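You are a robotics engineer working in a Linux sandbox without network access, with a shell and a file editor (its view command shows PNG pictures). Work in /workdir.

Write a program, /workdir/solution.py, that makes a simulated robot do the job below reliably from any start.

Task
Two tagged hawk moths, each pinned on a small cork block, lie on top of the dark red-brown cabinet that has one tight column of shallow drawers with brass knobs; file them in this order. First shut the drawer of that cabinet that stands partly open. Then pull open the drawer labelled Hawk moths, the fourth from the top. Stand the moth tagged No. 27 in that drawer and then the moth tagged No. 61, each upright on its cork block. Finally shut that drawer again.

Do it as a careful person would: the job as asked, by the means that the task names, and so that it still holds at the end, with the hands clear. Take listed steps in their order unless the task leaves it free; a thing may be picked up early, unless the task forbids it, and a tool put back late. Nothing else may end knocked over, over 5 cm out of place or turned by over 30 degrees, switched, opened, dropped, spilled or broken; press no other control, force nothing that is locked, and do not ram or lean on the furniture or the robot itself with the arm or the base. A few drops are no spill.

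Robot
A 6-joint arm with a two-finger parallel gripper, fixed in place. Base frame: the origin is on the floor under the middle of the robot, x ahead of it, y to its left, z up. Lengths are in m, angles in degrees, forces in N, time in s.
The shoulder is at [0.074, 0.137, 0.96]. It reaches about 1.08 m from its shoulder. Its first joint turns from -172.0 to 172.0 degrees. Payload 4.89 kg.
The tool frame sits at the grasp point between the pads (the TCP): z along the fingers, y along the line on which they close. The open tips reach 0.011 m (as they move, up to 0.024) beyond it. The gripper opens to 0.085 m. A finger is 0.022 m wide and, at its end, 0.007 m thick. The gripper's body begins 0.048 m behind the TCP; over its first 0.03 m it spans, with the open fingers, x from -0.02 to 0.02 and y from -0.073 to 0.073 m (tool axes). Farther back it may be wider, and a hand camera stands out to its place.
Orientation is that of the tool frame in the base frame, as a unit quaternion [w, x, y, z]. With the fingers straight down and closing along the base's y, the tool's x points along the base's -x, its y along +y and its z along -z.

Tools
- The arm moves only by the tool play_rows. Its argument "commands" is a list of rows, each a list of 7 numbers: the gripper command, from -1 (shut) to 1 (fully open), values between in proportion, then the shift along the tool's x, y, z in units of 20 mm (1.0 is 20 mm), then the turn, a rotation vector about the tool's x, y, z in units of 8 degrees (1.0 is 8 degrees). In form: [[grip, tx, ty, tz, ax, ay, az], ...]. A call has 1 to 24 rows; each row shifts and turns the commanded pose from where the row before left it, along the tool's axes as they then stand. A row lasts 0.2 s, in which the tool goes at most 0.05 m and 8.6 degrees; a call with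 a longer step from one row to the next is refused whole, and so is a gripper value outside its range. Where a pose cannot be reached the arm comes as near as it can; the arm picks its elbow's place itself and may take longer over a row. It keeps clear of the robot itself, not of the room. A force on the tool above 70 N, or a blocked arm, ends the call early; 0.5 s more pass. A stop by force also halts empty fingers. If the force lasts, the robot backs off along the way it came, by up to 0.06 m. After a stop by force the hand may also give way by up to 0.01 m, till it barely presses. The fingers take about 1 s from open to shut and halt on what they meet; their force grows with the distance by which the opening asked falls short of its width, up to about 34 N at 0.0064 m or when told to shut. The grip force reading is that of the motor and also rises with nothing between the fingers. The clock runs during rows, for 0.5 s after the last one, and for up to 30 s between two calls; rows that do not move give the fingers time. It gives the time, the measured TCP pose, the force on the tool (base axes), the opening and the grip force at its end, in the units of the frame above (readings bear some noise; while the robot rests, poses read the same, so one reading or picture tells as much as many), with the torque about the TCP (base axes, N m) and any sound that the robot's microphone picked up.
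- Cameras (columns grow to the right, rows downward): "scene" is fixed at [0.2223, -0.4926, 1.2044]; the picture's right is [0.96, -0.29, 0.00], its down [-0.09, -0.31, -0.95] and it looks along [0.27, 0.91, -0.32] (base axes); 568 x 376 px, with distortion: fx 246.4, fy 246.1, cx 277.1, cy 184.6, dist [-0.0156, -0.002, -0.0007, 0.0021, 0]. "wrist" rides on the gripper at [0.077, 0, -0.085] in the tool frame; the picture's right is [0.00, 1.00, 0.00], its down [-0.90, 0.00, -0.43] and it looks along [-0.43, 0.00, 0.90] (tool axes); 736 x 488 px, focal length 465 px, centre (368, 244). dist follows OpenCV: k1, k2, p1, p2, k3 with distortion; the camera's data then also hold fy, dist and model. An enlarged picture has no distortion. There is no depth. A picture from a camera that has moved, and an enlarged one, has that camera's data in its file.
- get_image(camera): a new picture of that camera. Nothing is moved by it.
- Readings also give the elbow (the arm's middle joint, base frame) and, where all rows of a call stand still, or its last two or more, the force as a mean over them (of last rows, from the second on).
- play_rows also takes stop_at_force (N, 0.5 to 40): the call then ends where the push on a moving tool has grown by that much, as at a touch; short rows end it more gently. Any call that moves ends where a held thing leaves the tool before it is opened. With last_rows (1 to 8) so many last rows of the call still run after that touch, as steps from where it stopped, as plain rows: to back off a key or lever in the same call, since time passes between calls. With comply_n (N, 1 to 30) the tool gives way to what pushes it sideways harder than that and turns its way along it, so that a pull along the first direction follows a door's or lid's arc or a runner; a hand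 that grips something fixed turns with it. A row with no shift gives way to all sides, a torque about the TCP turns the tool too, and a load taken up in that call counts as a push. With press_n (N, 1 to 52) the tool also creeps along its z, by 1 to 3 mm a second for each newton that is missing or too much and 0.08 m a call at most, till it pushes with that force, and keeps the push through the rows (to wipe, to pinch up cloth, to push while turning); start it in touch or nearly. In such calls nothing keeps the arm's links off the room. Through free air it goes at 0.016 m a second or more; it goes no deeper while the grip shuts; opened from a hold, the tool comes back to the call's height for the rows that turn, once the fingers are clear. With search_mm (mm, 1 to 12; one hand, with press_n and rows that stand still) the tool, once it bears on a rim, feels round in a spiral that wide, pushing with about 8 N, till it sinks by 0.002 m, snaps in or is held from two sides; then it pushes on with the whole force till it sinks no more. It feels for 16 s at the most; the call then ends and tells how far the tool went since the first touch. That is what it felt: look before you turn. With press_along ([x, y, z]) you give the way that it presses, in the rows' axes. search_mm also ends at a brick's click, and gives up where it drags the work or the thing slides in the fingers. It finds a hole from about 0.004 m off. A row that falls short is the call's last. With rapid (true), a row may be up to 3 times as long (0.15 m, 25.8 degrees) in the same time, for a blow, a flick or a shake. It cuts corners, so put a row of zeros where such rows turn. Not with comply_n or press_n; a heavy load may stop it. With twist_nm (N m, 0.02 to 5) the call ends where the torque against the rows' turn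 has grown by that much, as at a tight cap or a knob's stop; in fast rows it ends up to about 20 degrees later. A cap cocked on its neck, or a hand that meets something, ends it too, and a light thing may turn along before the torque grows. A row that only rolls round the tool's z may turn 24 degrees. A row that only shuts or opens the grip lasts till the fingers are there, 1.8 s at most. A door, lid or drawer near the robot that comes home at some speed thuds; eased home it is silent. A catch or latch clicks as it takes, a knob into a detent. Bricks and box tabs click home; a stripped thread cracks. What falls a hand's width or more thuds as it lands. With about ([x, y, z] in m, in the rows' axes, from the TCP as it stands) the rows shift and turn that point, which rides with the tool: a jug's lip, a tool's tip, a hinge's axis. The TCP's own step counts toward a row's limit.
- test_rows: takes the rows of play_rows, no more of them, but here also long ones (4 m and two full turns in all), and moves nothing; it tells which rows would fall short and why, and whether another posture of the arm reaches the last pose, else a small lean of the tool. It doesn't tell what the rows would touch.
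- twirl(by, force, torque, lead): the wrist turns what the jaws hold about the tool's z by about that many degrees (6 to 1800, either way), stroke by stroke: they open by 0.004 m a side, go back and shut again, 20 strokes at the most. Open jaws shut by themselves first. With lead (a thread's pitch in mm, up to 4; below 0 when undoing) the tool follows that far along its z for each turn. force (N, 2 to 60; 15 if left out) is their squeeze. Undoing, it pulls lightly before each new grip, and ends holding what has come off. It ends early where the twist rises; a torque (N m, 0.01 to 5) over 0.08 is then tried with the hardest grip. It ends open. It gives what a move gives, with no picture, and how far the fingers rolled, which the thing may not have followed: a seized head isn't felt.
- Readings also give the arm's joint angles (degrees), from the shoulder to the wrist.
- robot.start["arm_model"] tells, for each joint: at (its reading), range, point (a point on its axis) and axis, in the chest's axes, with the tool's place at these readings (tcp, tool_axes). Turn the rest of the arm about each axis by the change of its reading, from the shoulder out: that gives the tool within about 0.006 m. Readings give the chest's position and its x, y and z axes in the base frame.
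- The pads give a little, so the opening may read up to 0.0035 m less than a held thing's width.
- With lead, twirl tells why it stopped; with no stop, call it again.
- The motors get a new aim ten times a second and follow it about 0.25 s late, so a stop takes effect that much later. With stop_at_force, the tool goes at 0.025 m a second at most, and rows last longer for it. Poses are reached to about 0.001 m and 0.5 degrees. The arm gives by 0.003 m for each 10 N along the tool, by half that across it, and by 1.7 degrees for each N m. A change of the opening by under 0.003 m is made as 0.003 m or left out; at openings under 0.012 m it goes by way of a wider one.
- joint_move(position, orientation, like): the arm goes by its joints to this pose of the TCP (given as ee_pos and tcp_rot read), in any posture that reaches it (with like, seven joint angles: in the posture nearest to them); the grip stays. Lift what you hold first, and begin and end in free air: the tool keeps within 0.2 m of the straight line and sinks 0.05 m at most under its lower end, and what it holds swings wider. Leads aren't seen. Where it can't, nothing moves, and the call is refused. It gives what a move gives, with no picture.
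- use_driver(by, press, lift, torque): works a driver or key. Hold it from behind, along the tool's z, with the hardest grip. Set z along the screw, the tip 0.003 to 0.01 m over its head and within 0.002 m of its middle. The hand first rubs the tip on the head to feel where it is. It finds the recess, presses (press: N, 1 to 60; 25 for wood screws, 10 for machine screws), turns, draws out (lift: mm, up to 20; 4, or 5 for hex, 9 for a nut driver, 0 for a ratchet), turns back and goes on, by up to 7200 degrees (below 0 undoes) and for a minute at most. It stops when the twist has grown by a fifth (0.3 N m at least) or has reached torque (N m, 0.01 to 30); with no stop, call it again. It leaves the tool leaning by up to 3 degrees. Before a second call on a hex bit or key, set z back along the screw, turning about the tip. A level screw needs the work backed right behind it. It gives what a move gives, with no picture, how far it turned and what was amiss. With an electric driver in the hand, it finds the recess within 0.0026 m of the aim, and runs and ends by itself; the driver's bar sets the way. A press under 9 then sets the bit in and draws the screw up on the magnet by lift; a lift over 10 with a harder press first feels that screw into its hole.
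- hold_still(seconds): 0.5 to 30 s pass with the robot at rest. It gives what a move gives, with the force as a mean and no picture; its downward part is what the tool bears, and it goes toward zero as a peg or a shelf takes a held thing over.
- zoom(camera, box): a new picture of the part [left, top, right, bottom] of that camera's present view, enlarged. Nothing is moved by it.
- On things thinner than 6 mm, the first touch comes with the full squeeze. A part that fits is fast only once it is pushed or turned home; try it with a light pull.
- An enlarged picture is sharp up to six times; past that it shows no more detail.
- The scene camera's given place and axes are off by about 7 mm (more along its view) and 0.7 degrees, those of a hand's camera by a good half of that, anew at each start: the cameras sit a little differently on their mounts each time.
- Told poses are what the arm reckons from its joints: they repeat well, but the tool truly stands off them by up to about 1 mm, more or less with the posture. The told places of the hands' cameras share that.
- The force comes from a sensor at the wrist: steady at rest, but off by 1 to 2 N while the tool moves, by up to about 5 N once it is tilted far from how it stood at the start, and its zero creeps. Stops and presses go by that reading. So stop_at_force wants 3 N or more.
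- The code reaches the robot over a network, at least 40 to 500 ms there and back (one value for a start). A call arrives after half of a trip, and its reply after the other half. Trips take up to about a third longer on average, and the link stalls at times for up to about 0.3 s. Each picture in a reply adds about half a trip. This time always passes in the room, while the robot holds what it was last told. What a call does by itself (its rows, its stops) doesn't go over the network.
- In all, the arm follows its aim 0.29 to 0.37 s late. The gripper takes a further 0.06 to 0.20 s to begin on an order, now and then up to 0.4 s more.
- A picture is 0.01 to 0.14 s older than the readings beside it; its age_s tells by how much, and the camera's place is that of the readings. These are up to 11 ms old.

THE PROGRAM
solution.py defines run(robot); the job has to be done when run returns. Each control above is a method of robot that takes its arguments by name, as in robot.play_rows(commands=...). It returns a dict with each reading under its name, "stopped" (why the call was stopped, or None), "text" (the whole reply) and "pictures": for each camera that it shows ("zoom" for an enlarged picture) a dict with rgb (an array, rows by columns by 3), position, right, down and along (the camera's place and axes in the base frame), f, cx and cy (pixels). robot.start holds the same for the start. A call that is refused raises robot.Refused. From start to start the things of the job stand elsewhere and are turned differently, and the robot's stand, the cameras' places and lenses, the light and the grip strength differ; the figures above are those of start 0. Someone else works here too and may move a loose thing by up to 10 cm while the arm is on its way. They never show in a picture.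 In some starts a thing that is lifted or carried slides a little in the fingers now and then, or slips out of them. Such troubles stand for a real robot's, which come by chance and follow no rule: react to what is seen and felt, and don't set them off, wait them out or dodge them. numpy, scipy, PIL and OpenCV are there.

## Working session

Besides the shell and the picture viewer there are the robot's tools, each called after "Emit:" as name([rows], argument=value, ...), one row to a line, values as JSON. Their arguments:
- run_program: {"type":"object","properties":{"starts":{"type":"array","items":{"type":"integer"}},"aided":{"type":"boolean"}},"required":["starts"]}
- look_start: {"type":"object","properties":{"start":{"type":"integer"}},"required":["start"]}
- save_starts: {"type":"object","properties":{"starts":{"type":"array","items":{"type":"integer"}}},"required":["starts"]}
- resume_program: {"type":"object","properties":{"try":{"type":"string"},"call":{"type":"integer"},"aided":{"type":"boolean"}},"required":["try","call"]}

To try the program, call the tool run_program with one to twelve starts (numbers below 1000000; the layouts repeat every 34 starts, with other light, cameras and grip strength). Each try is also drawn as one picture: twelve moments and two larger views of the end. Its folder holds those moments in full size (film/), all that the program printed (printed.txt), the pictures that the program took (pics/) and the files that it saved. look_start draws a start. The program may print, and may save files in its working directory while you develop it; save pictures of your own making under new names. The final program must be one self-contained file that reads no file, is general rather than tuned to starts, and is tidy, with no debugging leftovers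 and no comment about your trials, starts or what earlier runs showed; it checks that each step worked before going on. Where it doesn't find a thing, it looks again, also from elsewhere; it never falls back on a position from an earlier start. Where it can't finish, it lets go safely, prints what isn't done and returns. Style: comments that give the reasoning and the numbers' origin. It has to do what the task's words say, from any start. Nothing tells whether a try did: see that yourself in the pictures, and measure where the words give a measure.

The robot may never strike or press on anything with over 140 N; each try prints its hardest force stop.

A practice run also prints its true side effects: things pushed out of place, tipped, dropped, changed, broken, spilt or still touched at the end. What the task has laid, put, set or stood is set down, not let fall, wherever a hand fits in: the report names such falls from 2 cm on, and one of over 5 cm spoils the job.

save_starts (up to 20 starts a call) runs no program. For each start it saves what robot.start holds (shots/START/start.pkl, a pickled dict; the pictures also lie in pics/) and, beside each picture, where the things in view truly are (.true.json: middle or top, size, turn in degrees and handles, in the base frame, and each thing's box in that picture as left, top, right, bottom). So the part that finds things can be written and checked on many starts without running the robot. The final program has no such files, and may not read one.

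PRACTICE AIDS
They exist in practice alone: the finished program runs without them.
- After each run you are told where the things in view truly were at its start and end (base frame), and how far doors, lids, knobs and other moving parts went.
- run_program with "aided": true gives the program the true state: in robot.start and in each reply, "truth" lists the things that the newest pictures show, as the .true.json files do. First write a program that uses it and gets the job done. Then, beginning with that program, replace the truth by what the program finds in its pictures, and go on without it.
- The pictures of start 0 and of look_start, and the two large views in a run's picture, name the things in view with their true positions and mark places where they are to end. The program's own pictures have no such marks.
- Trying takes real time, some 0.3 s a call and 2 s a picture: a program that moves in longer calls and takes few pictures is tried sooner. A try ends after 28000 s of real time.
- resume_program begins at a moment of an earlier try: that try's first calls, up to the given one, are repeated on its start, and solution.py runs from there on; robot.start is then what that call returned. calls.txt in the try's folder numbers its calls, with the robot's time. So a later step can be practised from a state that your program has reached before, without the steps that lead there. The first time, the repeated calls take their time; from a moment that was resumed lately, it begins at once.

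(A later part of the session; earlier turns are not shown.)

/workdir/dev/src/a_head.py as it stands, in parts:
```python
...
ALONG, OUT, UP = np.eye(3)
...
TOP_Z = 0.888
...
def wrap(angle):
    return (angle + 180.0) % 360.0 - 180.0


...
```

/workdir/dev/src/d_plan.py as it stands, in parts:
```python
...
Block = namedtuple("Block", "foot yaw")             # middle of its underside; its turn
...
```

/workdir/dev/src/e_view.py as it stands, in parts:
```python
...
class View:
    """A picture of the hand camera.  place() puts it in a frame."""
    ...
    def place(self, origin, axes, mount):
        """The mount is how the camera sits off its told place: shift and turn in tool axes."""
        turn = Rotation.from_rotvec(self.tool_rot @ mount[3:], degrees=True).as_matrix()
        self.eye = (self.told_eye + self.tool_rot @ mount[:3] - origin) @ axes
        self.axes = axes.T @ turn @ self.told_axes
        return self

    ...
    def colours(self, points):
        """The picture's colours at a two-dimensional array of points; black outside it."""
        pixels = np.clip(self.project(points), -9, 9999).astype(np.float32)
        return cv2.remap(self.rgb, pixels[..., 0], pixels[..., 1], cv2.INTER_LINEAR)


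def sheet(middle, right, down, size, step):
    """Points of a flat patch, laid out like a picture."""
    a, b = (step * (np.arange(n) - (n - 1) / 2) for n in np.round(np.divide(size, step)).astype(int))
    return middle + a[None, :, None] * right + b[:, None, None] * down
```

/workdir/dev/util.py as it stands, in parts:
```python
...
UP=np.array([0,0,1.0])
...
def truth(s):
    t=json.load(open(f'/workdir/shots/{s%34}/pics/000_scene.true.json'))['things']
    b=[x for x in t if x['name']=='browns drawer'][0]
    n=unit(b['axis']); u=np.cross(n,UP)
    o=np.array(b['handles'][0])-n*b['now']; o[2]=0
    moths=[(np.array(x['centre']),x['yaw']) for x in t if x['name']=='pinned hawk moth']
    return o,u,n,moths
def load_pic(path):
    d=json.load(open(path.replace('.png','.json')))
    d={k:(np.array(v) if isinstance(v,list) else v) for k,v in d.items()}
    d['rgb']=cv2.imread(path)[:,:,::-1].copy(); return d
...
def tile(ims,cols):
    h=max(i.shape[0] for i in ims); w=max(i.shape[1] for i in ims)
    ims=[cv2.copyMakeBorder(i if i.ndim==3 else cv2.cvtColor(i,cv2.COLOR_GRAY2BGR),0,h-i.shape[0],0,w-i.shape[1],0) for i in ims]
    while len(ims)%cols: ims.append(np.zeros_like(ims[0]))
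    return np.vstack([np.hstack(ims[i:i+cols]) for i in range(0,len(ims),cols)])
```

View /workdir/dev/t.png

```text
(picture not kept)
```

Emit:
run_program(starts=[36,42,43,47,48,56,58,62,63,64,65,66], aided=true)

```text
start 36: the program ran to its end; ended at 68 s after 39 calls; force stops 0; side effects: none; picture: runs/006_start36/film.png
truly, at the start (base frame, m): browns drawer middle [0.73, -0.735, 0.691], slid to 0.12 (shut 0.0, open 0.346); hawk moths drawer middle [0.73, -0.855, 0.625], slid to 0.0 (shut 0.0, open 0.346); pinned hawk moth middle [0.731, -0.722, 0.9], turned 160.0 degrees; pinned hawk moth middle [0.518, -0.81, 0.9], turned 24.0 degrees
truly, at the end (base frame, m): browns drawer middle [0.73, -0.735, 0.691], slid to 0.12 (shut 0.0, open 0.346); pinned hawk moth middle [0.731, -0.722, 0.9], turned 160.0 degrees; pinned hawk moth middle [0.518, -0.81, 0.9], turned 24.0 degrees; relaxing chamber middle [0.75, -0.877, 0.978], turned -180.0 degrees; screen microscope middle [0.23, -0.884, 1.053], turned -180.0 degrees; ammonites drawer middle [0.286, -0.873, 0.788], slid to 0.0 (shut 0.0, open 0.314); whites drawer middle [0.73, -0.855, 0.823], slid to 0.0 (shut 0.0, open 0.346); relaxing chamber door middle [0.785, -0.774, 0.982], turned to 0.0 degrees (shut 0.0, open 110.0); pinned butterfly middle [0.528, -0.759, 0.692], turned 174.0 degrees; blues drawer middle [0.73, -0.855, 0.757], slid to 0.0 (shut 0.0, open 0.346); pinned butterfly middle [0.642, -0.757, 0.692], turned -177.0 degrees; cowries drawer middle [0.286, -0.873, 0.678], slid to 0.0 (shut 0.0, open 0.314); pinned butterfly middle [0.555, -0.663, 0.692], turned 179.0 degrees; glass water dish middle [0.845, -0.924, 0.922], turned 180.0 degrees; pinned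 butterfly middle [0.667, -0.666, 0.692], turned -173.0 degrees; pinned butterfly middle [0.759, -0.759, 0.692], turned 174.0 degrees
truly, parts that move: browns drawer slides from 0 (shut) to 346 (open) mm: 120 at the start, 120 to 120 on the way, 120 at the end; hawk moths drawer slides from 0 (shut) to 346 (open) mm: 0 at the start, 0 to 0 on the way, 0 at the end; cordless feather dryer switch turns from 0 (shut) to 50 (open) degrees: -0 at the start, -0 to -0 on the way, -0 at the end; winding crank turns from 0 (shut) to 360 (open) degrees: 0 at the start, 0 to 0 on the way, 0 at the end; little bird turns from 0 (shut) to 360 (open) degrees: 0 at the start, 0 to 0 on the way, 0 at the end; clockwork singing bird catch turns from 0 (shut) to 50 (open) degrees: -0 at the start, -0 to -0 on the way, -0 at the end; relaxing chamber door turns from 0 (shut) to 110 (open) degrees: 0 at the start, 0 to 0 on the way, 0 at the end; whites drawer slides from 0 (shut) to 346 (open) mm: 0 at the start, 0 to 0 on the way, 0 at the end
labels [-0.03  0.4   1.03] [-33.  32.  80. 132. 101.  28.]
labels [0.08 0.44 1.03] [-17.  56.  46. 114. 136. -18.]
labels [-0.05  0.25  1.05] [-56.  39.  91. 179.  54.  72.]
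top [-0.34  0.01  1.32] [-86.  24.  63. 108.  53.  75.]
top [-0.05  0.    1.23] [ -50.   49.   28.   94.  104. -142.]
tag 0 d 0.24 facing 0.63 [ -36.   63.   38.  123.  141. -152.]
tag 1 d 0.24 facing 0.17 [ -76.   64.   19.  101.   74. -161.]
t 68.0 2

start 42: the program ran to its end; ended at 72 s after 41 calls; force stops 0; side effects: none; picture: runs/006_start42/film.png
truly, at the start (base frame, m): browns drawer middle [0.48, -0.585, 0.691], slid to 0.12 (shut 0.0, open 0.346); hawk moths drawer middle [0.48, -0.705, 0.625], slid to 0.0 (shut 0.0, open 0.346); pinned hawk moth middle [0.229, -0.72, 0.9], turned 105.0 degrees; pinned hawk moth middle [0.298, -0.872, 0.9], turned -58.0 degrees; relaxing chamber switch middle [0.39, -0.606, 0.947], turned to -0.0 degrees (shut 0.0, open 50.0); relaxing chamber door middle [0.535, -0.624, 0.982], turned to 0.0 degrees (shut 0.0, open 110.0)
truly, at the end (base frame, m): browns drawer middle [0.48, -0.585, 0.691], slid to 0.12 (shut 0.0, open 0.346); pinned hawk moth middle [0.229, -0.72, 0.9], turned 105.0 degrees; pinned hawk moth middle [0.298, -0.872, 0.9], turned -58.0 degrees; relaxing chamber middle [0.5, -0.727, 0.978], turned -180.0 degrees; relaxing chamber cord middle [0.462, -0.931, 0.915]; relaxing chamber plug middle [0.44, -0.987, 1.028], turned -180.0 degrees; relaxing chamber switch middle [0.39, -0.606, 0.947], turned to -0.0 degrees (shut 0.0, open 50.0); whites drawer middle [0.48, -0.705, 0.823], slid to 0.0 (shut 0.0, open 0.346); blues drawer middle [0.48, -0.705, 0.757], slid to 0.0 (shut 0.0, open 0.346); glass water dish middle [0.595, -0.774, 0.922], turned 180.0 degrees; relaxing chamber door middle [0.535, -0.624, 0.982], turned to 0.0 degrees (shut 0.0, open 110.0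); pinned butterfly middle [0.305, -0.513, 0.692], turned 179.0 degrees
truly, parts that move: browns drawer slides from 0 (shut) to 346 (open) mm: 120 at the start, 120 to 120 on the way, 120 at the end; hawk moths drawer slides from 0 (shut) to 346 (open) mm: 0 at the start, 0 to 0 on the way, 0 at the end; relaxing chamber switch turns from 0 (shut) to 50 (open) degrees: -0 at the start, -0 to -0 on the way, -0 at the end; relaxing chamber door turns from 0 (shut) to 110 (open) degrees: 0 at the start, 0 to 0 on the way, 0 at the end; screen microscope lamp turns from 0 (shut) to 50 (open) degrees: -0 at the start, -0 to -0 on the way, -0 at the end; little bird turns from 0 (shut) to 360 (open) degrees: 0 at the start, 0 to 0 on the way, 0 at the end; winding crank turns from 0 (shut) to 360 (open) degrees: 0 at the start, 0 to 0 on the way, 0 at the end; clockwork singing bird catch turns from 0 (shut) to 50 (open) degrees: -0 at the start, -0 to -0 on the way, -0 at the end
labels [-0.03  0.4   1.03] [-35.  -5. 128. 143. 100.  26.]
labels [0.08 0.44 1.03] [ -9.  21. 104. 130. 137.  -7.]
labels [-0.05  0.25  1.05] [-76.   6. 140. 181.  40.  53.]
top [-0.34 -0.13  1.31] [-88.  32.  35.  64.  94. -57.]
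top [-0.05  0.    1.23] [ -60.    4.   96.  119.  101. -152.]
tag 0 d 0.30 facing 0.46 [ -62.   19.  113.  169.  133. -155.]
tag 1 d 0.18 facing 0.43 [ -90.   48.   52.  115.   72. -128.]
t 71.3 2

start 43: the program ran to its end; ended at 67 s after 39 calls; force stops 0; side effects: none; picture: runs/006_start43/film.png
truly, at the start (base frame, m): browns drawer middle [0.48, -0.585, 0.691], slid to 0.12 (shut 0.0, open 0.346); pinned hawk moth middle [0.46, -0.57, 0.9], turned -63.0 degrees; pinned hawk moth middle [0.23, -0.811, 0.9], turned -93.0 degrees; screen microscope focus middle [-0.056, -0.754, 1.071], turned to 0.0 degrees (shut 0.0, open 180.0); screen microscope middle [-0.02, -0.734, 1.053], turned 180.0 degrees; ammonites drawer middle [0.036, -0.723, 0.788], slid to 0.0 (shut 0.0, open 0.314); screen microscope cord middle [-0.059, -0.931, 0.903]; screen microscope plug middle [-0.08, -0.987, 1.016], turned 180.0 degrees
truly, at the end (base frame, m): browns drawer middle [0.48, -0.585, 0.691], slid to 0.12 (shut 0.0, open 0.346); pinned hawk moth middle [0.46, -0.57, 0.9], turned -63.0 degrees; pinned hawk moth middle [0.23, -0.811, 0.9], turned -93.0 degrees; screen microscope middle [-0.02, -0.734, 1.053], turned 180.0 degrees; ammonites drawer middle [0.036, -0.723, 0.788], slid to 0.0 (shut 0.0, open 0.314); relaxing chamber middle [0.5, -0.727, 0.978], turned 180.0 degrees; cowries drawer middle [0.036, -0.723, 0.678], slid to 0.0 (shut 0.0, open 0.314); whites drawer middle [0.48, -0.705, 0.823], slid to 0.0 (shut 0.0, open 0.346); relaxing chamber cord middle [0.461, -0.931, 0.915]; relaxing chamber plug middle [0.44, -0.987, 1.028], turned 180.0 degrees; relaxing chamber door middle [0.535, -0.624, 0.982], turned to 0.0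 degrees (shut 0.0, open 110.0); blues drawer middle [0.48, -0.705, 0.757], slid to 0.0 (shut 0.0, open 0.346); agates drawer middle [-0.22, -0.723, 0.788], slid to 0.0 (shut 0.0, open 0.314); small bones drawer middle [0.036, -0.723, 0.568], slid to 0.0 (shut 0.0, open 0.314)
truly, parts that move: browns drawer slides from 0 (shut) to 346 (open) mm: 120 at the start, 120 to 120 on the way, 120 at the end; screen microscope focus turns from 0 (shut) to 180 (open) degrees: 0 at the start, 0 to 0 on the way, 0 at the end; ammonites drawer slides from 0 (shut) to 314 (open) mm: 0 at the start, 0 to 0 on the way, 0 at the end; screen microscope lamp turns from 0 (shut) to 50 (open) degrees: -0 at the start, -0 to -0 on the way, -0 at the end; cordless feather dryer switch turns from 0 (shut) to 50 (open) degrees: -0 at the start, -0 to -0 on the way, -0 at the end; little bird turns from 0 (shut) to 360 (open) degrees: 0 at the start, 0 to 0 on the way, 0 at the end; winding crank turns from 0 (shut) to 360 (open) degrees: 0 at the start, 0 to 0 on the way, 0 at the end; clockwork singing bird catch turns from 0 (shut) to 50 (open) degrees: -0 at the start, -0 to -0 on the way, -0 at the end
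labels [-0.03  0.4   1.03] [-35.  -4. 128. 143. 100.  26.]
labels [0.08 0.44 1.03] [ -9.  21. 104. 130. 137.  -7.]
labels [-0.05  0.25  1.05] [-76.   6. 140. 181.  40.  53.]
top [-0.34 -0.13  1.31] [-88.  32.  35.  65.  94. -57.]
top [-0.05  0.    1.23] [ -60.    4.   96.  119.  101. -152.]
tag 0 d 0.24 facing 0.57 [ -87.   10.  121.  162.   54. -150.]
tag 1 d 0.24 facing 0.57 [-105.   27.  106.  176.   54. -152.]
t 66.5 2

start 47: the program ran to its end; ended at 53 s after 31 calls; force stops 0; side effects: none; picture: runs/006_start47/film.png
truly, at the start (base frame, m): browns drawer middle [0.38, -0.585, 0.691], slid to 0.12 (shut 0.0, open 0.346); pinned hawk moth middle [0.206, -0.707, 0.9], turned -99.0 degrees; pinned hawk moth middle [0.167, -0.81, 0.9], turned -18.0 degrees
truly, at the end (base frame, m): browns drawer middle [0.38, -0.585, 0.691], slid to 0.12 (shut 0.0, open 0.346); pinned hawk moth middle [0.206, -0.707, 0.9], turned -99.0 degrees; pinned hawk moth middle [0.167, -0.81, 0.9], turned -18.0 degrees; relaxing chamber middle [0.4, -0.727, 0.978], turned -180.0 degrees; relaxing chamber switch middle [0.29, -0.606, 0.947], turned to -0.0 degrees (shut 0.0, open 50.0); relaxing chamber cord middle [0.362, -0.931, 0.915]; relaxing chamber plug middle [0.34, -0.987, 1.028], turned -180.0 degrees; ammonites drawer middle [-0.064, -0.723, 0.788], slid to 0.0 (shut 0.0, open 0.314); whites drawer middle [0.38, -0.705, 0.823], slid to 0.0 (shut 0.0, open 0.346); blues drawer middle [0.38, -0.705, 0.757], slid to 0.0 (shut 0.0, open 0.346); relaxing chamber door middle [0.435, -0.624, 0.982], turned to 0.0 degrees (shut 0.0, open 110.0); glass water dish middle [0.495, -0.774, 0.922], turned 180.0 degrees; cowries drawer middle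 [-0.064, -0.723, 0.678], slid to 0.0 (shut 0.0, open 0.314); pinned butterfly middle [0.205, -0.513, 0.692], turned 179.0 degrees; pinned butterfly middle [0.317, -0.516, 0.692], turned -173.0 degrees
truly, parts that move: browns drawer slides from 0 (shut) to 346 (open) mm: 120 at the start, 120 to 120 on the way, 120 at the end; relaxing chamber switch turns from 0 (shut) to 50 (open) degrees: -0 at the start, -0 to -0 on the way, -0 at the end; relaxing chamber door turns from 0 (shut) to 110 (open) degrees: 0 at the start, 0 to 0 on the way, 0 at the end; whites drawer slides from 0 (shut) to 346 (open) mm: 0 at the start, 0 to 0 on the way, 0 at the end; blues drawer slides from 0 (shut) to 346 (open) mm: 0 at the start, 0 to 0 on the way, 0 at the end; ammonites drawer slides from 0 (shut) to 314 (open) mm: 0 at the start, 0 to 0 on the way, 0 at the end; cowries drawer slides from 0 (shut) to 314 (open) mm: 0 at the start, 0 to 0 on the way, 0 at the end
labels [-0.03  0.4   1.03] [-46. -20. 140. 141.  96.  16.]
labels [0.08 0.44 1.03] [-11.  10. 121. 137. 137. -10.]
labels [-0.01  0.2   1.1 ] [-82.  -6. 124. 121.  56.  38.]
top [-0.34 -0.13  1.31] [-97.  29.  41.  67.  95. -65.]
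top [-0.05 -0.05  1.24] [-79.  31.  49.  69.  87.  11.]
tag 0 d 0.18 facing 0.52 [-100.   26.   86.  115.   67.  -44.]
tag 1 d 0.18 facing 0.37 [ -98.   48.   46.   91.   76. -153.]
t 51.5 2

start 48: the program ran to its end; ended at 57 s after 32 calls; force stops 0; side effects: none; picture: runs/006_start48/film.png
truly, at the start (base frame, m): browns drawer middle [0.48, -0.585, 0.691], slid to 0.12 (shut 0.0, open 0.346); hawk moths drawer middle [0.48, -0.705, 0.625], slid to 0.0 (shut 0.0, open 0.346); pinned hawk moth middle [0.492, -0.57, 0.9], turned -167.0 degrees; pinned hawk moth middle [0.282, -0.855, 0.9], turned 115.0 degrees; screen microscope middle [-0.02, -0.734, 1.053], turned -180.0 degrees; specimen slide middle [-0.2, -0.604, 0.877], turned 180.0 degrees; ammonites drawer middle [0.036, -0.723, 0.788], slid to 0.0 (shut 0.0, open 0.314); specimen slide middle [-0.2, -0.649, 0.877], turned -176.0 degrees; specimen slide middle [-0.2, -0.694, 0.877], turned -172.0 degrees; relaxing chamber middle [0.5, -0.727, 0.978], turned -180.0 degrees
truly, at the end (base frame, m): browns drawer middle [0.48, -0.585, 0.691], slid to 0.12 (shut 0.0, open 0.346); hawk moths drawer middle [0.48, -0.705, 0.625], slid to 0.0 (shut 0.0, open 0.346); pinned hawk moth middle [0.492, -0.57, 0.9], turned -167.0 degrees; pinned hawk moth middle [0.282, -0.855, 0.9], turned 115.0 degrees; relaxing chamber middle [0.5, -0.727, 0.978], turned -180.0 degrees; relaxing chamber door middle [0.535, -0.624, 0.982], turned to 0.0 degrees (shut 0.0, open 110.0); relaxing chamber plug middle [0.44, -0.987, 1.028], turned -180.0 degrees; whites drawer middle [0.48, -0.705, 0.823], slid to 0.0 (shut 0.0, open 0.346); glass water dish middle [0.595, -0.774, 0.922],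 turned 180.0 degrees; relaxing chamber cord middle [0.462, -0.931, 0.915]; blues drawer middle [0.48, -0.705, 0.757], slid to 0.0 (shut 0.0, open 0.346); specimen jar middle [0.459, -0.889, 1.451], turned 177.0 degrees; screen microscope middle [-0.02, -0.734, 1.053], turned -180.0 degrees; pinned butterfly middle [0.392, -0.607, 0.692], turned -177.0 degrees; specimen jar middle [0.582, -0.877, 1.447], turned 173.0 degrees
truly, parts that move: browns drawer slides from 0 (shut) to 346 (open) mm: 120 at the start, 120 to 120 on the way, 120 at the end; hawk moths drawer slides from 0 (shut) to 346 (open) mm: 0 at the start, 0 to 0 on the way, 0 at the end; ammonites drawer slides from 0 (shut) to 314 (open) mm: 0 at the start, 0 to 0 on the way, 0 at the end; screen microscope focus turns from 0 (shut) to 180 (open) degrees: 0 at the start, 0 to 0 on the way, 0 at the end; screen microscope lamp turns from 0 (shut) to 50 (open) degrees: -0 at the start, -0 to -0 on the way, -0 at the end; relaxing chamber switch turns from 0 (shut) to 50 (open) degrees: -0 at the start, -0 to -0 on the way, -0 at the end; relaxing chamber door turns from 0 (shut) to 110 (open) degrees: 0 at the start, 0 to 0 on the way, 0 at the end; whites drawer slides from 0 (shut) to 346 (open) mm: 0 at the start, 0 to 0 on the way, 0 at the end
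labels [-0.03  0.4   1.03] [-35.  -5. 128. 143. 100.  26.]
labels [0.08 0.44 1.03] [ -9.  21. 104. 130. 137.  -7.]
labels [-0.05  0.25  1.05] [-76.   6. 140. 182.  40.  53.]
top [-0.34 -0.13  1.31] [-88.  32.  36.  65.  94. -57.]
top [-0.05  0.    1.23] [ -60.    4.   96.  119.  101. -152.]
tag 0 d 0.24 facing 0.61 [-48.  20. 117. 181. 126. -89.]
tag 1 d 0.38 facing 0.32 [ -65.   29.   85.  154.  134. -129.]
t 56.0 2

start 56: the program ran to its end; ended at 64 s after 33 calls; force stops 0; side effects: none; picture: runs/006_start56/film.png
truly, at the start (base frame, m): browns drawer middle [0.73, -0.685, 0.691], slid to 0.12 (shut 0.0, open 0.346); hawk moths drawer middle [0.73, -0.805, 0.625], slid to 0.0 (shut 0.0, open 0.346); pinned hawk moth middle [0.55, -0.869, 0.9], turned 65.0 degrees; pinned hawk moth middle [0.495, -0.708, 0.9], turned 116.0 degrees; screen microscope lamp middle [0.17, -0.753, 0.93], turned to -0.0 degrees (shut 0.0, open 50.0); specimen slide middle [0.05, -0.704, 0.877], turned 180.0 degrees; specimen slide middle [0.05, -0.749, 0.877], turned -176.0 degrees; screen microscope middle [0.23, -0.834, 1.053], turned -180.0 degrees; specimen slide middle [0.05, -0.794, 0.877], turned -172.0 degrees
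truly, at the end (base frame, m): browns drawer middle [0.73, -0.685, 0.691], slid to 0.12 (shut 0.0, open 0.346); hawk moths drawer middle [0.73, -0.805, 0.625], slid to 0.0 (shut 0.0, open 0.346); pinned hawk moth middle [0.55, -0.869, 0.9], turned 65.0 degrees; pinned hawk moth middle [0.495, -0.708, 0.9], turned 116.0 degrees; relaxing chamber switch middle [0.64, -0.706, 0.947], turned to -0.0 degrees (shut 0.0, open 50.0); relaxing chamber door middle [0.785, -0.724, 0.982], turned to 0.0 degrees (shut 0.0, open 110.0); relaxing chamber middle [0.75, -0.827, 0.978], turned -180.0 degrees; whites drawer middle [0.73, -0.805, 0.823], slid to 0.0 (shut 0.0, open 0.346); pinned butterfly middle [0.555, -0.613, 0.692], turned 179.0 degrees; pinned butterfly middle [0.667, -0.616, 0.692], turned -173.0 degrees; pinned butterfly middle [0.642, -0.707, 0.692], turned -177.0 degrees; pinned butterfly middle [0.528, -0.709, 0.692], turned 174.0 degrees; blues drawer middle [0.73, -0.805, 0.757], slid to 0.0 (shut 0.0, open 0.346); pinned butterfly middle [0.763, -0.613, 0.692], turned 180.0 degrees; pinned butterfly middle [0.759, -0.709, 0.692], turned 174.0 degrees; glass water dish middle [0.845, -0.874, 0.922], turned 180.0 degrees
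truly, parts that move: browns drawer slides from 0 (shut) to 346 (open) mm: 120 at the start, 120 to 120 on the way, 120 at the end; hawk moths drawer slides from 0 (shut) to 346 (open) mm: 0 at the start, 0 to 0 on the way, 0 at the end; screen microscope lamp turns from 0 (shut) to 50 (open) degrees: -0 at the start, -0 to -0 on the way, -0 at the end; screen microscope focus turns from 0 (shut) to 180 (open) degrees: 0 at the start, 0 to 0 on the way, 0 at the end; cordless feather dryer switch turns from 0 (shut) to 50 (open) degrees: -0 at the start, -0 to -0 on the way, -0 at the end; winding crank turns from 0 (shut) to 360 (open) degrees: 0 at the start, 0 to 0 on the way, 0 at the end; little bird turns from 0 (shut) to 360 (open) degrees: 0 at the start, 0 to 0 on the way, 0 at the end; relaxing chamber door turns from 0 (shut) to 110 (open) degrees: 0 at the start, 0 to 0 on the way, 0 at the end
labels [-0.03  0.4   1.03] [-30.  30.  83. 133. 102.  32.]
labels [0.08 0.44 1.03] [-13.  55.  47. 111. 136. -13.]
labels [-0.05  0.25  1.04] [-53.  36.  97. 183.  56.  75.]
top [-0.32 -0.02  1.28] [-64.  39.  34.  84. 105. -41.]
top [-0.05  0.    1.23] [ -47.   42.   41.   99.  104. -139.]
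no tag view 0
tag 1 d 0.24 facing 0.63 [ -47.   58.   32.   77.  137. -143.]
t 62.9 2

start 58: the program ran to its end; ended at 60 s after 27 calls; force stops 0; side effects: none; picture: runs/006_start58/film.png
truly, at the start (base frame, m): browns drawer middle [0.73, -0.735, 0.691], slid to 0.12 (shut 0.0, open 0.346); hawk moths drawer middle [0.73, -0.855, 0.625], slid to 0.0 (shut 0.0, open 0.346); pinned hawk moth middle [0.544, -0.877, 0.9], turned 30.0 degrees; pinned hawk moth middle [0.653, -0.714, 0.9], turned -45.0 degrees; specimen slide middle [0.05, -0.754, 0.877], turned 180.0 degrees; screen microscope middle [0.23, -0.884, 1.053], turned -180.0 degrees; magnifying glass middle [-0.13, -0.784, 0.885], turned -160.0 degrees
truly, at the end (base frame, m): browns drawer middle [0.73, -0.735, 0.691], slid to 0.12 (shut 0.0, open 0.346); pinned hawk moth middle [0.544, -0.877, 0.9], turned 30.0 degrees; pinned hawk moth middle [0.653, -0.714, 0.9], turned -45.0 degrees; relaxing chamber switch middle [0.64, -0.756, 0.947], turned to -0.0 degrees (shut 0.0, open 50.0); relaxing chamber middle [0.75, -0.877, 0.978], turned -180.0 degrees; relaxing chamber door middle [0.785, -0.774, 0.982], turned to 0.0 degrees (shut 0.0, open 110.0); whites drawer middle [0.73, -0.855, 0.823], slid to 0.0 (shut 0.0, open 0.346); pinned butterfly middle [0.555, -0.663, 0.692], turned 179.0 degrees; pinned butterfly middle [0.528, -0.759, 0.692], turned 174.0 degrees; pinned butterfly middle [0.642, -0.757, 0.692], turned -177.0 degrees; blues drawer middle [0.73, -0.855, 0.757], slid to 0.0 (shut 0.0, open 0.346); pinned butterfly middle [0.667, -0.666, 0.692], turned -173.0 degrees; glass water dish middle [0.845, -0.924, 0.922], turned 180.0 degrees;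 pinned butterfly middle [0.759, -0.759, 0.692], turned 174.0 degrees; screen microscope middle [0.23, -0.884, 1.053], turned -180.0 degrees; pinned butterfly middle [0.763, -0.663, 0.692], turned 180.0 degrees
truly, parts that move: browns drawer slides from 0 (shut) to 346 (open) mm: 120 at the start, 120 to 120 on the way, 120 at the end; hawk moths drawer slides from 0 (shut) to 346 (open) mm: 0 at the start, 0 to 0 on the way, 0 at the end; screen microscope lamp turns from 0 (shut) to 50 (open) degrees: -0 at the start, -0 to -0 on the way, -0 at the end; screen microscope focus turns from 0 (shut) to 180 (open) degrees: 0 at the start, 0 to 0 on the way, 0 at the end; relaxing chamber door turns from 0 (shut) to 110 (open) degrees: 0 at the start, 0 to 0 on the way, 0 at the end; whites drawer slides from 0 (shut) to 346 (open) mm: 0 at the start, 0 to 0 on the way, 0 at the end; blues drawer slides from 0 (shut) to 346 (open) mm: 0 at the start, 0 to 0 on the way, 0 at the end; relaxing chamber switch turns from 0 (shut) to 50 (open) degrees: -0 at the start, -0 to -0 on the way, -0 at the end
labels [-0.03  0.4   1.03] [-33.  32.  80. 132. 101.  28.]
labels [0.08 0.44 1.03] [-17.  56.  46. 114. 136. -18.]
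labels [-0.05  0.25  1.04] [-56.  39.  91. 179.  54.  72.]
top [-0.34  0.01  1.32] [-86.  24.  63. 108.  53.  75.]
top [-0.05  0.    1.23] [ -50.   49.   28.   94.  104. -142.]
no tag view 0
tag 1 d 0.24 facing 0.55 [ -72.   42.   65.  132.   61. -135.]
t 57.9 2

start 62: the program ran to its end; ended at 52 s after 33 calls; force stops 0; side effects: none; picture: runs/006_start62/film.png
truly, at the start (base frame, m): browns drawer middle [0.58, -0.585, 0.691], slid to 0.12 (shut 0.0, open 0.346); hawk moths drawer middle [0.58, -0.705, 0.625], slid to 0.0 (shut 0.0, open 0.346); pinned hawk moth middle [0.472, -0.572, 0.9], turned -110.0 degrees; pinned hawk moth middle [0.379, -0.785, 0.9], turned -31.0 degrees
truly, at the end (base frame, m): browns drawer middle [0.58, -0.585, 0.691], slid to 0.12 (shut 0.0, open 0.346); pinned hawk moth middle [0.472, -0.572, 0.9], turned -110.0 degrees; pinned hawk moth middle [0.379, -0.785, 0.9], turned -31.0 degrees; relaxing chamber middle [0.6, -0.727, 0.978], turned 180.0 degrees; screen microscope middle [0.08, -0.734, 1.053], turned 180.0 degrees; relaxing chamber cord middle [0.561, -0.931, 0.915]; ammonites drawer middle [0.136, -0.723, 0.788], slid to 0.0 (shut 0.0, open 0.314); whites drawer middle [0.58, -0.705, 0.823], slid to 0.0 (shut 0.0, open 0.346); screen microscope focus middle [0.044, -0.754, 1.071], turned to 0.0 degrees (shut 0.0, open 180.0); blues drawer middle [0.58, -0.705, 0.757], slid to 0.0 (shut 0.0, open 0.346); relaxing chamber door middle [0.635, -0.624, 0.982], turned to 0.0 degrees (shut 0.0, open 110.0); pinned butterfly middle [0.378, -0.609, 0.692], turned 174.0 degrees; screen microscope cord middle [0.041, -0.931, 0.903]; screen microscope lamp middle [0.02, -0.653, 0.93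], turned to -0.0 degrees (shut 0.0, open 50.0); glass water dish middle [0.695, -0.774, 0.922], turned 180.0 degrees; pinned butterfly middle [0.491, -0.607, 0.692], turned -177.0 degrees
truly, parts that move: browns drawer slides from 0 (shut) to 346 (open) mm: 120 at the start, 120 to 120 on the way, 120 at the end; hawk moths drawer slides from 0 (shut) to 346 (open) mm: 0 at the start, 0 to 0 on the way, 0 at the end; relaxing chamber switch turns from 0 (shut) to 50 (open) degrees: -0 at the start, -0 to -0 on the way, -0 at the end; relaxing chamber door turns from 0 (shut) to 110 (open) degrees: 0 at the start, 0 to 0 on the way, 0 at the end; whites drawer slides from 0 (shut) to 346 (open) mm: 0 at the start, 0 to 0 on the way, 0 at the end; blues drawer slides from 0 (shut) to 346 (open) mm: 0 at the start, 0 to 0 on the way, 0 at the end; ammonites drawer slides from 0 (shut) to 314 (open) mm: 0 at the start, 0 to 0 on the way, 0 at the end; cowries drawer slides from 0 (shut) to 314 (open) mm: 0 at the start, 0 to 0 on the way, 0 at the end
labels [-0.03  0.4   1.03] [-28.   9. 113. 141. 103.  33.]
labels [0.08 0.44 1.03] [ -8.  33.  85. 122. 137.  -5.]
labels [-0.05  0.25  1.04] [-62.  17. 128. 192.  50.  68.]
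top [-0.22 -0.2   1.39] [-86.  25.  46.  88.  69. 129.]
top [-0.05  0.01  1.28] [-61.  39.  28.  66.  89.  29.]
tag 0 d 0.24 facing 0.60 [-90.  34.  74.  74.  44. -12.]
tag 1 d 0.18 facing 0.45 [ -86.   47.   50.   99.   67. -124.]
t 51.6 2

start 63: the program ran to its end; ended at 76 s after 39 calls; force stops 0; side effects: none; picture: runs/006_start63/film.png
truly, at the start (base frame, m): browns drawer middle [0.735, 0.73, 0.691], slid to 0.12 (shut 0.0, open 0.346); hawk moths drawer middle [0.855, 0.73, 0.625], slid to 0.0 (shut 0.0, open 0.346); pinned hawk moth middle [0.715, 0.664, 0.9], turned -24.0 degrees; pinned hawk moth middle [0.812, 0.504, 0.9], turned 157.0 degrees
truly, at the end (base frame, m): browns drawer middle [0.735, 0.73, 0.691], slid to 0.12 (shut 0.0, open 0.346); hawk moths drawer middle [0.855, 0.73, 0.625], slid to 0.0 (shut 0.0, open 0.346); pinned hawk moth middle [0.715, 0.664, 0.9], turned -24.0 degrees; pinned hawk moth middle [0.812, 0.504, 0.9], turned 157.0 degrees; relaxing chamber switch middle [0.756, 0.64, 0.947], turned to -0.0 degrees (shut 0.0, open 50.0); relaxing chamber door middle [0.774, 0.785, 0.982], turned to 0.0 degrees (shut 0.0, open 110.0); relaxing chamber middle [0.877, 0.75, 0.978], turned -90.0 degrees; whites drawer middle [0.855, 0.73, 0.823], slid to 0.0 (shut 0.0, open 0.346); pinned butterfly middle [0.666, 0.666, 0.692], turned -83.0 degrees; blues drawer middle [0.855, 0.73, 0.757], slid to 0.0 (shut 0.0, open 0.346); pinned butterfly middle [0.663, 0.763, 0.692], turned -90.0 degrees; pinned butterfly middle [0.663, 0.555, 0.692], turned -91.0 degrees; pinned butterfly middle [0.664, 0.848, 0.692], turned -92.0 degrees; pinned butterfly middle [0.664, 0.952, 0.692], turned -87.0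 degrees
truly, parts that move: browns drawer slides from 0 (shut) to 346 (open) mm: 120 at the start, 120 to 120 on the way, 120 at the end; hawk moths drawer slides from 0 (shut) to 346 (open) mm: 0 at the start, 0 to 0 on the way, 0 at the end; screen microscope focus turns from 0 (shut) to 180 (open) degrees: 0 at the start, 0 to 0 on the way, 0 at the end; screen microscope lamp turns from 0 (shut) to 50 (open) degrees: -0 at the start, -0 to -0 on the way, -0 at the end; relaxing chamber switch turns from 0 (shut) to 50 (open) degrees: -0 at the start, -0 to -0 on the way, -0 at the end; relaxing chamber door turns from 0 (shut) to 110 (open) degrees: 0 at the start, 0 to 0 on the way, 0 at the end; whites drawer slides from 0 (shut) to 346 (open) mm: 0 at the start, 0 to 0 on the way, 0 at the end; blues drawer slides from 0 (shut) to 346 (open) mm: 0 at the start, 0 to 0 on the way, 0 at the end
labels [-0.03  0.4   1.03] [ 63.  37.  72. 127. 103.  34.]
labels [0.08 0.44 1.03] [ 78.  69.  19.  95. 136. -11.]
labels [-0.05  0.25  1.04] [ 42.  40.  88. 181.  60.  78.]
top [-0.34  0.01  1.32] [ 10.  19.  71. 115.  55.  82.]
top [-0.05  0.    1.23] [  46.   53.   21.   89.  105. -136.]
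tag 0 d 0.24 facing 0.59 [ 31.  39.  67. 133.  80. -86.]
tag 1 d 0.30 facing 0.29 [  50.   60.   43.  124.  140. -133.]
t 74.4 2

start 64: the program ran to its end; ended at 49 s after 31 calls; force stops 0; side effects: none; picture: runs/006_start64/film.png
truly, at the start (base frame, m): browns drawer middle [0.73, -0.785, 0.691], slid to 0.12 (shut 0.0, open 0.346); hawk moths drawer middle [0.73, -0.905, 0.625], slid to 0.0 (shut 0.0, open 0.346); pinned hawk moth middle [0.755, -0.772, 0.9], turned 169.0 degrees; pinned hawk moth middle [0.482, -0.792, 0.9], turned 83.0 degrees; cordless feather dryer switch middle [0.574, 0.12, 1.011], turned to -0.0 degrees (shut 0.0, open 50.0); cordless feather dryer middle [0.574, 0.143, 0.91], turned 180.0 degrees
truly, at the end (base frame, m): browns drawer middle [0.73, -0.785, 0.691], slid to 0.12 (shut 0.0, open 0.346); hawk moths drawer middle [0.73, -0.905, 0.625], slid to 0.0 (shut 0.0, open 0.346); pinned hawk moth middle [0.755, -0.772, 0.9], turned 169.0 degrees; pinned hawk moth middle [0.482, -0.792, 0.9], turned 83.0 degrees; relaxing chamber door middle [0.785, -0.824, 0.982], turned to 0.0 degrees (shut 0.0, open 110.0); relaxing chamber middle [0.75, -0.927, 0.978], turned 180.0 degrees; whites drawer middle [0.73, -0.905, 0.823], slid to 0.0 (shut 0.0, open 0.346); pinned butterfly middle [0.555, -0.713, 0.692], turned 179.0 degrees; pinned butterfly middle [0.527, -0.809, 0.692], turned 174.0 degrees; pinned butterfly middle [0.666, -0.716, 0.692], turned -173.0 degrees; pinned butterfly middle [0.641, -0.807, 0.692], turned -177.0 degrees; blues drawer middle [0.73, -0.905, 0.757], slid to 0.0 (shut 0.0, open 0.346); pinned butterfly middle [0.762, -0.713, 0.692], turned 180.0 degrees; pinned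 butterfly middle [0.759, -0.809, 0.692], turned 174.0 degrees; ammonites drawer middle [0.286, -0.923, 0.788], slid to 0.0 (shut 0.0, open 0.314); screen microscope middle [0.23, -0.934, 1.053], turned 180.0 degrees
truly, parts that move: browns drawer slides from 0 (shut) to 346 (open) mm: 120 at the start, 120 to 120 on the way, 120 at the end; hawk moths drawer slides from 0 (shut) to 346 (open) mm: 0 at the start, 0 to 0 on the way, 0 at the end; cordless feather dryer switch turns from 0 (shut) to 50 (open) degrees: -0 at the start, -0 to -0 on the way, -0 at the end; relaxing chamber door turns from 0 (shut) to 110 (open) degrees: 0 at the start, 0 to 0 on the way, 0 at the end; whites drawer slides from 0 (shut) to 346 (open) mm: 0 at the start, 0 to 0 on the way, 0 at the end; blues drawer slides from 0 (shut) to 346 (open) mm: 0 at the start, 0 to 0 on the way, 0 at the end; relaxing chamber switch turns from 0 (shut) to 50 (open) degrees: -0 at the start, -0 to -0 on the way, -0 at the end; ammonites drawer slides from 0 (shut) to 314 (open) mm: 0 at the start, 0 to 0 on the way, 0 at the end
labels [-0.03  0.4   1.03] [-37.  35.  76. 131. 100.  25.]
labels [0.08 0.44 1.03] [-22.  57.  42. 114. 130.  -4.]
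labels [-0.05  0.25  1.05] [-58.  43.  83. 174.  52.  71.]
top [-0.33  0.01  1.32] [-86.  32.  50. 103.  52.  74.]
top [-0.05  0.06  1.22] [ -48.   45.   44.  113.  110. -143.]
tag 0 d 0.24 facing 0.65 [ -39.   65.   38.  139.  137. -152.]
tag 1 d 0.24 facing 0.40 [ -53.   56.   46.  120.  139. -153.]
t 48.0 2

start 65: the program ran to its end; ended at 49 s after 29 calls; force stops 0; side effects: none; picture: runs/006_start65/film.png
truly, at the start (base frame, m): browns drawer middle [1.036, -0.003, 0.691], slid to 0.12 (shut 0.0, open 0.346); hawk moths drawer middle [1.121, -0.088, 0.625], slid to 0.0 (shut 0.0, open 0.346); pinned hawk moth middle [0.989, -0.03, 0.9], turned 174.0 degrees; pinned hawk moth middle [0.994, -0.281, 0.9], turned 71.0 degrees; screen microscope lamp middle [0.688, -0.447, 0.93], turned to -0.0 degrees (shut 0.0, open 50.0); screen microscope focus middle [0.777, -0.502, 1.071], turned to 0.0 degrees (shut 0.0, open 180.0)
truly, at the end (base frame, m): browns drawer middle [1.036, -0.003, 0.691], slid to 0.12 (shut 0.0, open 0.346); hawk moths drawer middle [1.121, -0.088, 0.625], slid to 0.0 (shut 0.0, open 0.346); pinned hawk moth middle [0.989, -0.03, 0.9], turned 174.0 degrees; pinned hawk moth middle [0.994, -0.281, 0.9], turned 71.0 degrees; relaxing chamber door middle [1.102, 0.008, 0.982], turned to 0.0 degrees (shut 0.0, open 110.0); relaxing chamber switch middle [0.987, -0.082, 0.947], turned to -0.0 degrees (shut 0.0, open 50.0); pinned butterfly middle [1.008, 0.071, 0.692], turned -135.0 degrees; pinned butterfly middle [1.069, 0.131, 0.692], turned -137.0 degrees; relaxing chamber middle [1.15, -0.09, 0.978], turned -135.0 degrees; whites drawer middle [1.121, -0.088, 0.823], slid to 0.0 (shut 0.0, open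 0.346); pinned butterfly middle [0.942, 0.0, 0.692], turned -128.0 degrees; pinned butterfly middle [1.073, 0.0, 0.692], turned -141.0 degrees; pinned butterfly middle [1.145, 0.074, 0.692], turned -131.0 degrees; blues drawer middle [1.121, -0.088, 0.757], slid to 0.0 (shut 0.0, open 0.346); pinned butterfly middle [1.143, 0.204, 0.692], turned -132.0 degrees; glass water dish middle [1.251, -0.056, 0.922], turned -135.0 degrees
truly, parts that move: browns drawer slides from 0 (shut) to 346 (open) mm: 120 at the start, 120 to 120 on the way, 120 at the end; hawk moths drawer slides from 0 (shut) to 346 (open) mm: 0 at the start, 0 to 0 on the way, 0 at the end; screen microscope lamp turns from 0 (shut) to 50 (open) degrees: -0 at the start, -0 to -0 on the way, -0 at the end; screen microscope focus turns from 0 (shut) to 180 (open) degrees: 0 at the start, 0 to 0 on the way, 0 at the end; relaxing chamber switch turns from 0 (shut) to 50 (open) degrees: -0 at the start, -0 to -0 on the way, -0 at the end; relaxing chamber door turns from 0 (shut) to 110 (open) degrees: 0 at the start, 0 to 0 on the way, 0 at the end; whites drawer slides from 0 (shut) to 346 (open) mm: 0 at the start, 0 to 0 on the way, 0 at the end; blues drawer slides from 0 (shut) to 346 (open) mm: 0 at the start, 0 to 0 on the way, 0 at the end
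labels [-0.03  0.4   1.03] [ 15.  32.  80. 131. 102.  32.]
labels [0.08 0.43 1.03] [ 31.  58.  41. 109. 136. -13.]
labels [-0.05  0.25  1.05] [ -7.  38.  93. 182.  56.  75.]
top [-0.32 -0.01  1.28] [-18.  43.  27.  80. 105. -40.]
top [-0.05  0.    1.23] [  -2.   46.   34.   96.  105. -139.]
tag 0 d 0.24 facing 0.64 [   9.   59.   38.  115.  126. -148.]
no tag view 1
t 48.3 2

start 66: the program ran to its end; ended at 59 s after 30 calls; force stops 0; side effects: none; picture: runs/006_start66/film.png
truly, at the start (base frame, m): browns drawer middle [0.73, -0.685, 0.691], slid to 0.12 (shut 0.0, open 0.346); hawk moths drawer middle [0.73, -0.805, 0.625], slid to 0.0 (shut 0.0, open 0.346); pinned hawk moth middle [0.53, -0.664, 0.9], turned 180.0 degrees; pinned hawk moth middle [0.543, -0.755, 0.9], turned 113.0 degrees; specimen slide middle [0.05, -0.704, 0.877], turned 180.0 degrees
truly, at the end (base frame, m): browns drawer middle [0.73, -0.685, 0.691], slid to 0.12 (shut 0.0, open 0.346); pinned hawk moth middle [0.53, -0.664, 0.9], turned 180.0 degrees; pinned hawk moth middle [0.543, -0.755, 0.9], turned 113.0 degrees; relaxing chamber switch middle [0.64, -0.706, 0.947], turned to -0.0 degrees (shut 0.0, open 50.0); relaxing chamber door middle [0.785, -0.724, 0.982], turned to 0.0 degrees (shut 0.0, open 110.0); relaxing chamber middle [0.75, -0.827, 0.978], turned -180.0 degrees; whites drawer middle [0.73, -0.805, 0.823], slid to 0.0 (shut 0.0, open 0.346); pinned butterfly middle [0.667, -0.616, 0.692], turned -173.0 degrees; pinned butterfly middle [0.555, -0.613, 0.692], turned 179.0 degrees; blues drawer middle [0.73, -0.805, 0.757], slid to 0.0 (shut 0.0, open 0.346); pinned butterfly middle [0.642, -0.707, 0.692], turned -177.0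 degrees; pinned butterfly middle [0.763, -0.613, 0.692], turned 180.0 degrees; glass water dish middle [0.845, -0.874, 0.922], turned 180.0 degrees; pinned butterfly middle [0.759, -0.709, 0.692], turned 174.0 degrees; pinned butterfly middle [0.528, -0.709, 0.692], turned 174.0 degrees; pinned butterfly middle [0.849, -0.614, 0.692], turned 178.0 degrees
truly, parts that move: browns drawer slides from 0 (shut) to 346 (open) mm: 120 at the start, 120 to 120 on the way, 120 at the end; hawk moths drawer slides from 0 (shut) to 346 (open) mm: 0 at the start, 0 to 0 on the way, 0 at the end; screen microscope lamp turns from 0 (shut) to 50 (open) degrees: -0 at the start, -0 to -0 on the way, -0 at the end; relaxing chamber door turns from 0 (shut) to 110 (open) degrees: 0 at the start, 0 to 0 on the way, 0 at the end; whites drawer slides from 0 (shut) to 346 (open) mm: 0 at the start, 0 to 0 on the way, 0 at the end; blues drawer slides from 0 (shut) to 346 (open) mm: 0 at the start, 0 to 0 on the way, 0 at the end; relaxing chamber switch turns from 0 (shut) to 50 (open) degrees: -0 at the start, -0 to -0 on the way, -0 at the end; ammonites drawer slides from 0 (shut) to 314 (open) mm: 0 at the start, 0 to 0 on the way, 0 at the end
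labels [-0.03  0.4   1.03] [-30.  30.  84. 133. 102.  32.]
labels [0.08 0.44 1.03] [-13.  55.  48. 111. 136. -13.]
labels [-0.05  0.25  1.05] [-53.  36.  97. 183.  56.  75.]
top [-0.32 -0.01  1.28] [-64.  39.  34.  84. 105. -41.]
top [-0.05  0.    1.23] [ -47.   42.   41.   99.  104. -139.]
tag 0 d 0.24 facing 0.62 [-46.  34.  92. 158. 136. -72.]
tag 1 d 0.30 facing 0.52 [ -41.   51.   52.  114.  144. -103.]
t 57.3 2
```

```bash
cd /workdir/dev; cat > data.py <<'E'
import glob,json,os,re,pickle,time,sys
PARTS=['a_head','b_model','c_arm','d_plan','e_view']+[p for p in ['f_see'] if os.path.exists(f'src/{p}.py')]
exec(compile(''.join(open(f'src/{f}.py').read() for f in PARTS),'all.py','exec'))
open('all.py','w').write(''.join(open(f'src/{f}.py').read() for f in PARTS))
import util
def frame(s):
    o,u,n,m=util.truth(s); ax=np.column_stack([u,n,UP]); yaw=np.degrees(np.arctan2(u[1],u[0]))
    return o,ax,[Block(np.array([(c-o)@u,(c-o)@n,TOP_Z]),wrap(y-yaw)) for c,y in m]
def load(d):
    log=json.load(open(d+'/log.json')); fs=[f for f in sorted(glob.glob(d+'/pics/*.png')) if '/000_' not in f]
    out=[]
    for l,f in zip(log,fs):
        v=View(util.load_pic(f),np.array(l['rot'])); v.what=l['what']; v.file=f; out.append(v)
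    return out
def runs(pat='00[56]'):
    for d in sorted(glob.glob(f'../runs/{pat}_start*')):
        yield int(d.split('start')[1]),d
def bgr(a): return np.clip(a,0,255).astype('u1')[...,::-1].copy()
E
cat > t9.py <<'E'
from data import *
ims=[]
for s,d in runs():
    o,ax,bl=frame(s)
    for v in load(d):
        if v.what=='top':
            v.place(o,ax,np.zeros(6))
            im=bgr(v.colours(sheet(np.array([-0.07,-0.2,TOP_Z+0.012]),ALONG,-OUT,(0.54,0.48),0.002)))
            cv2.putText(im,str(s),(3,14),0,0.5,(0,255,255)); ims.append(im)
cv2.imwrite('t.png',util.tile(ims,7))
E
OMP_NUM_THREADS=1 python3 t9.py
```

```text
(no output)
```

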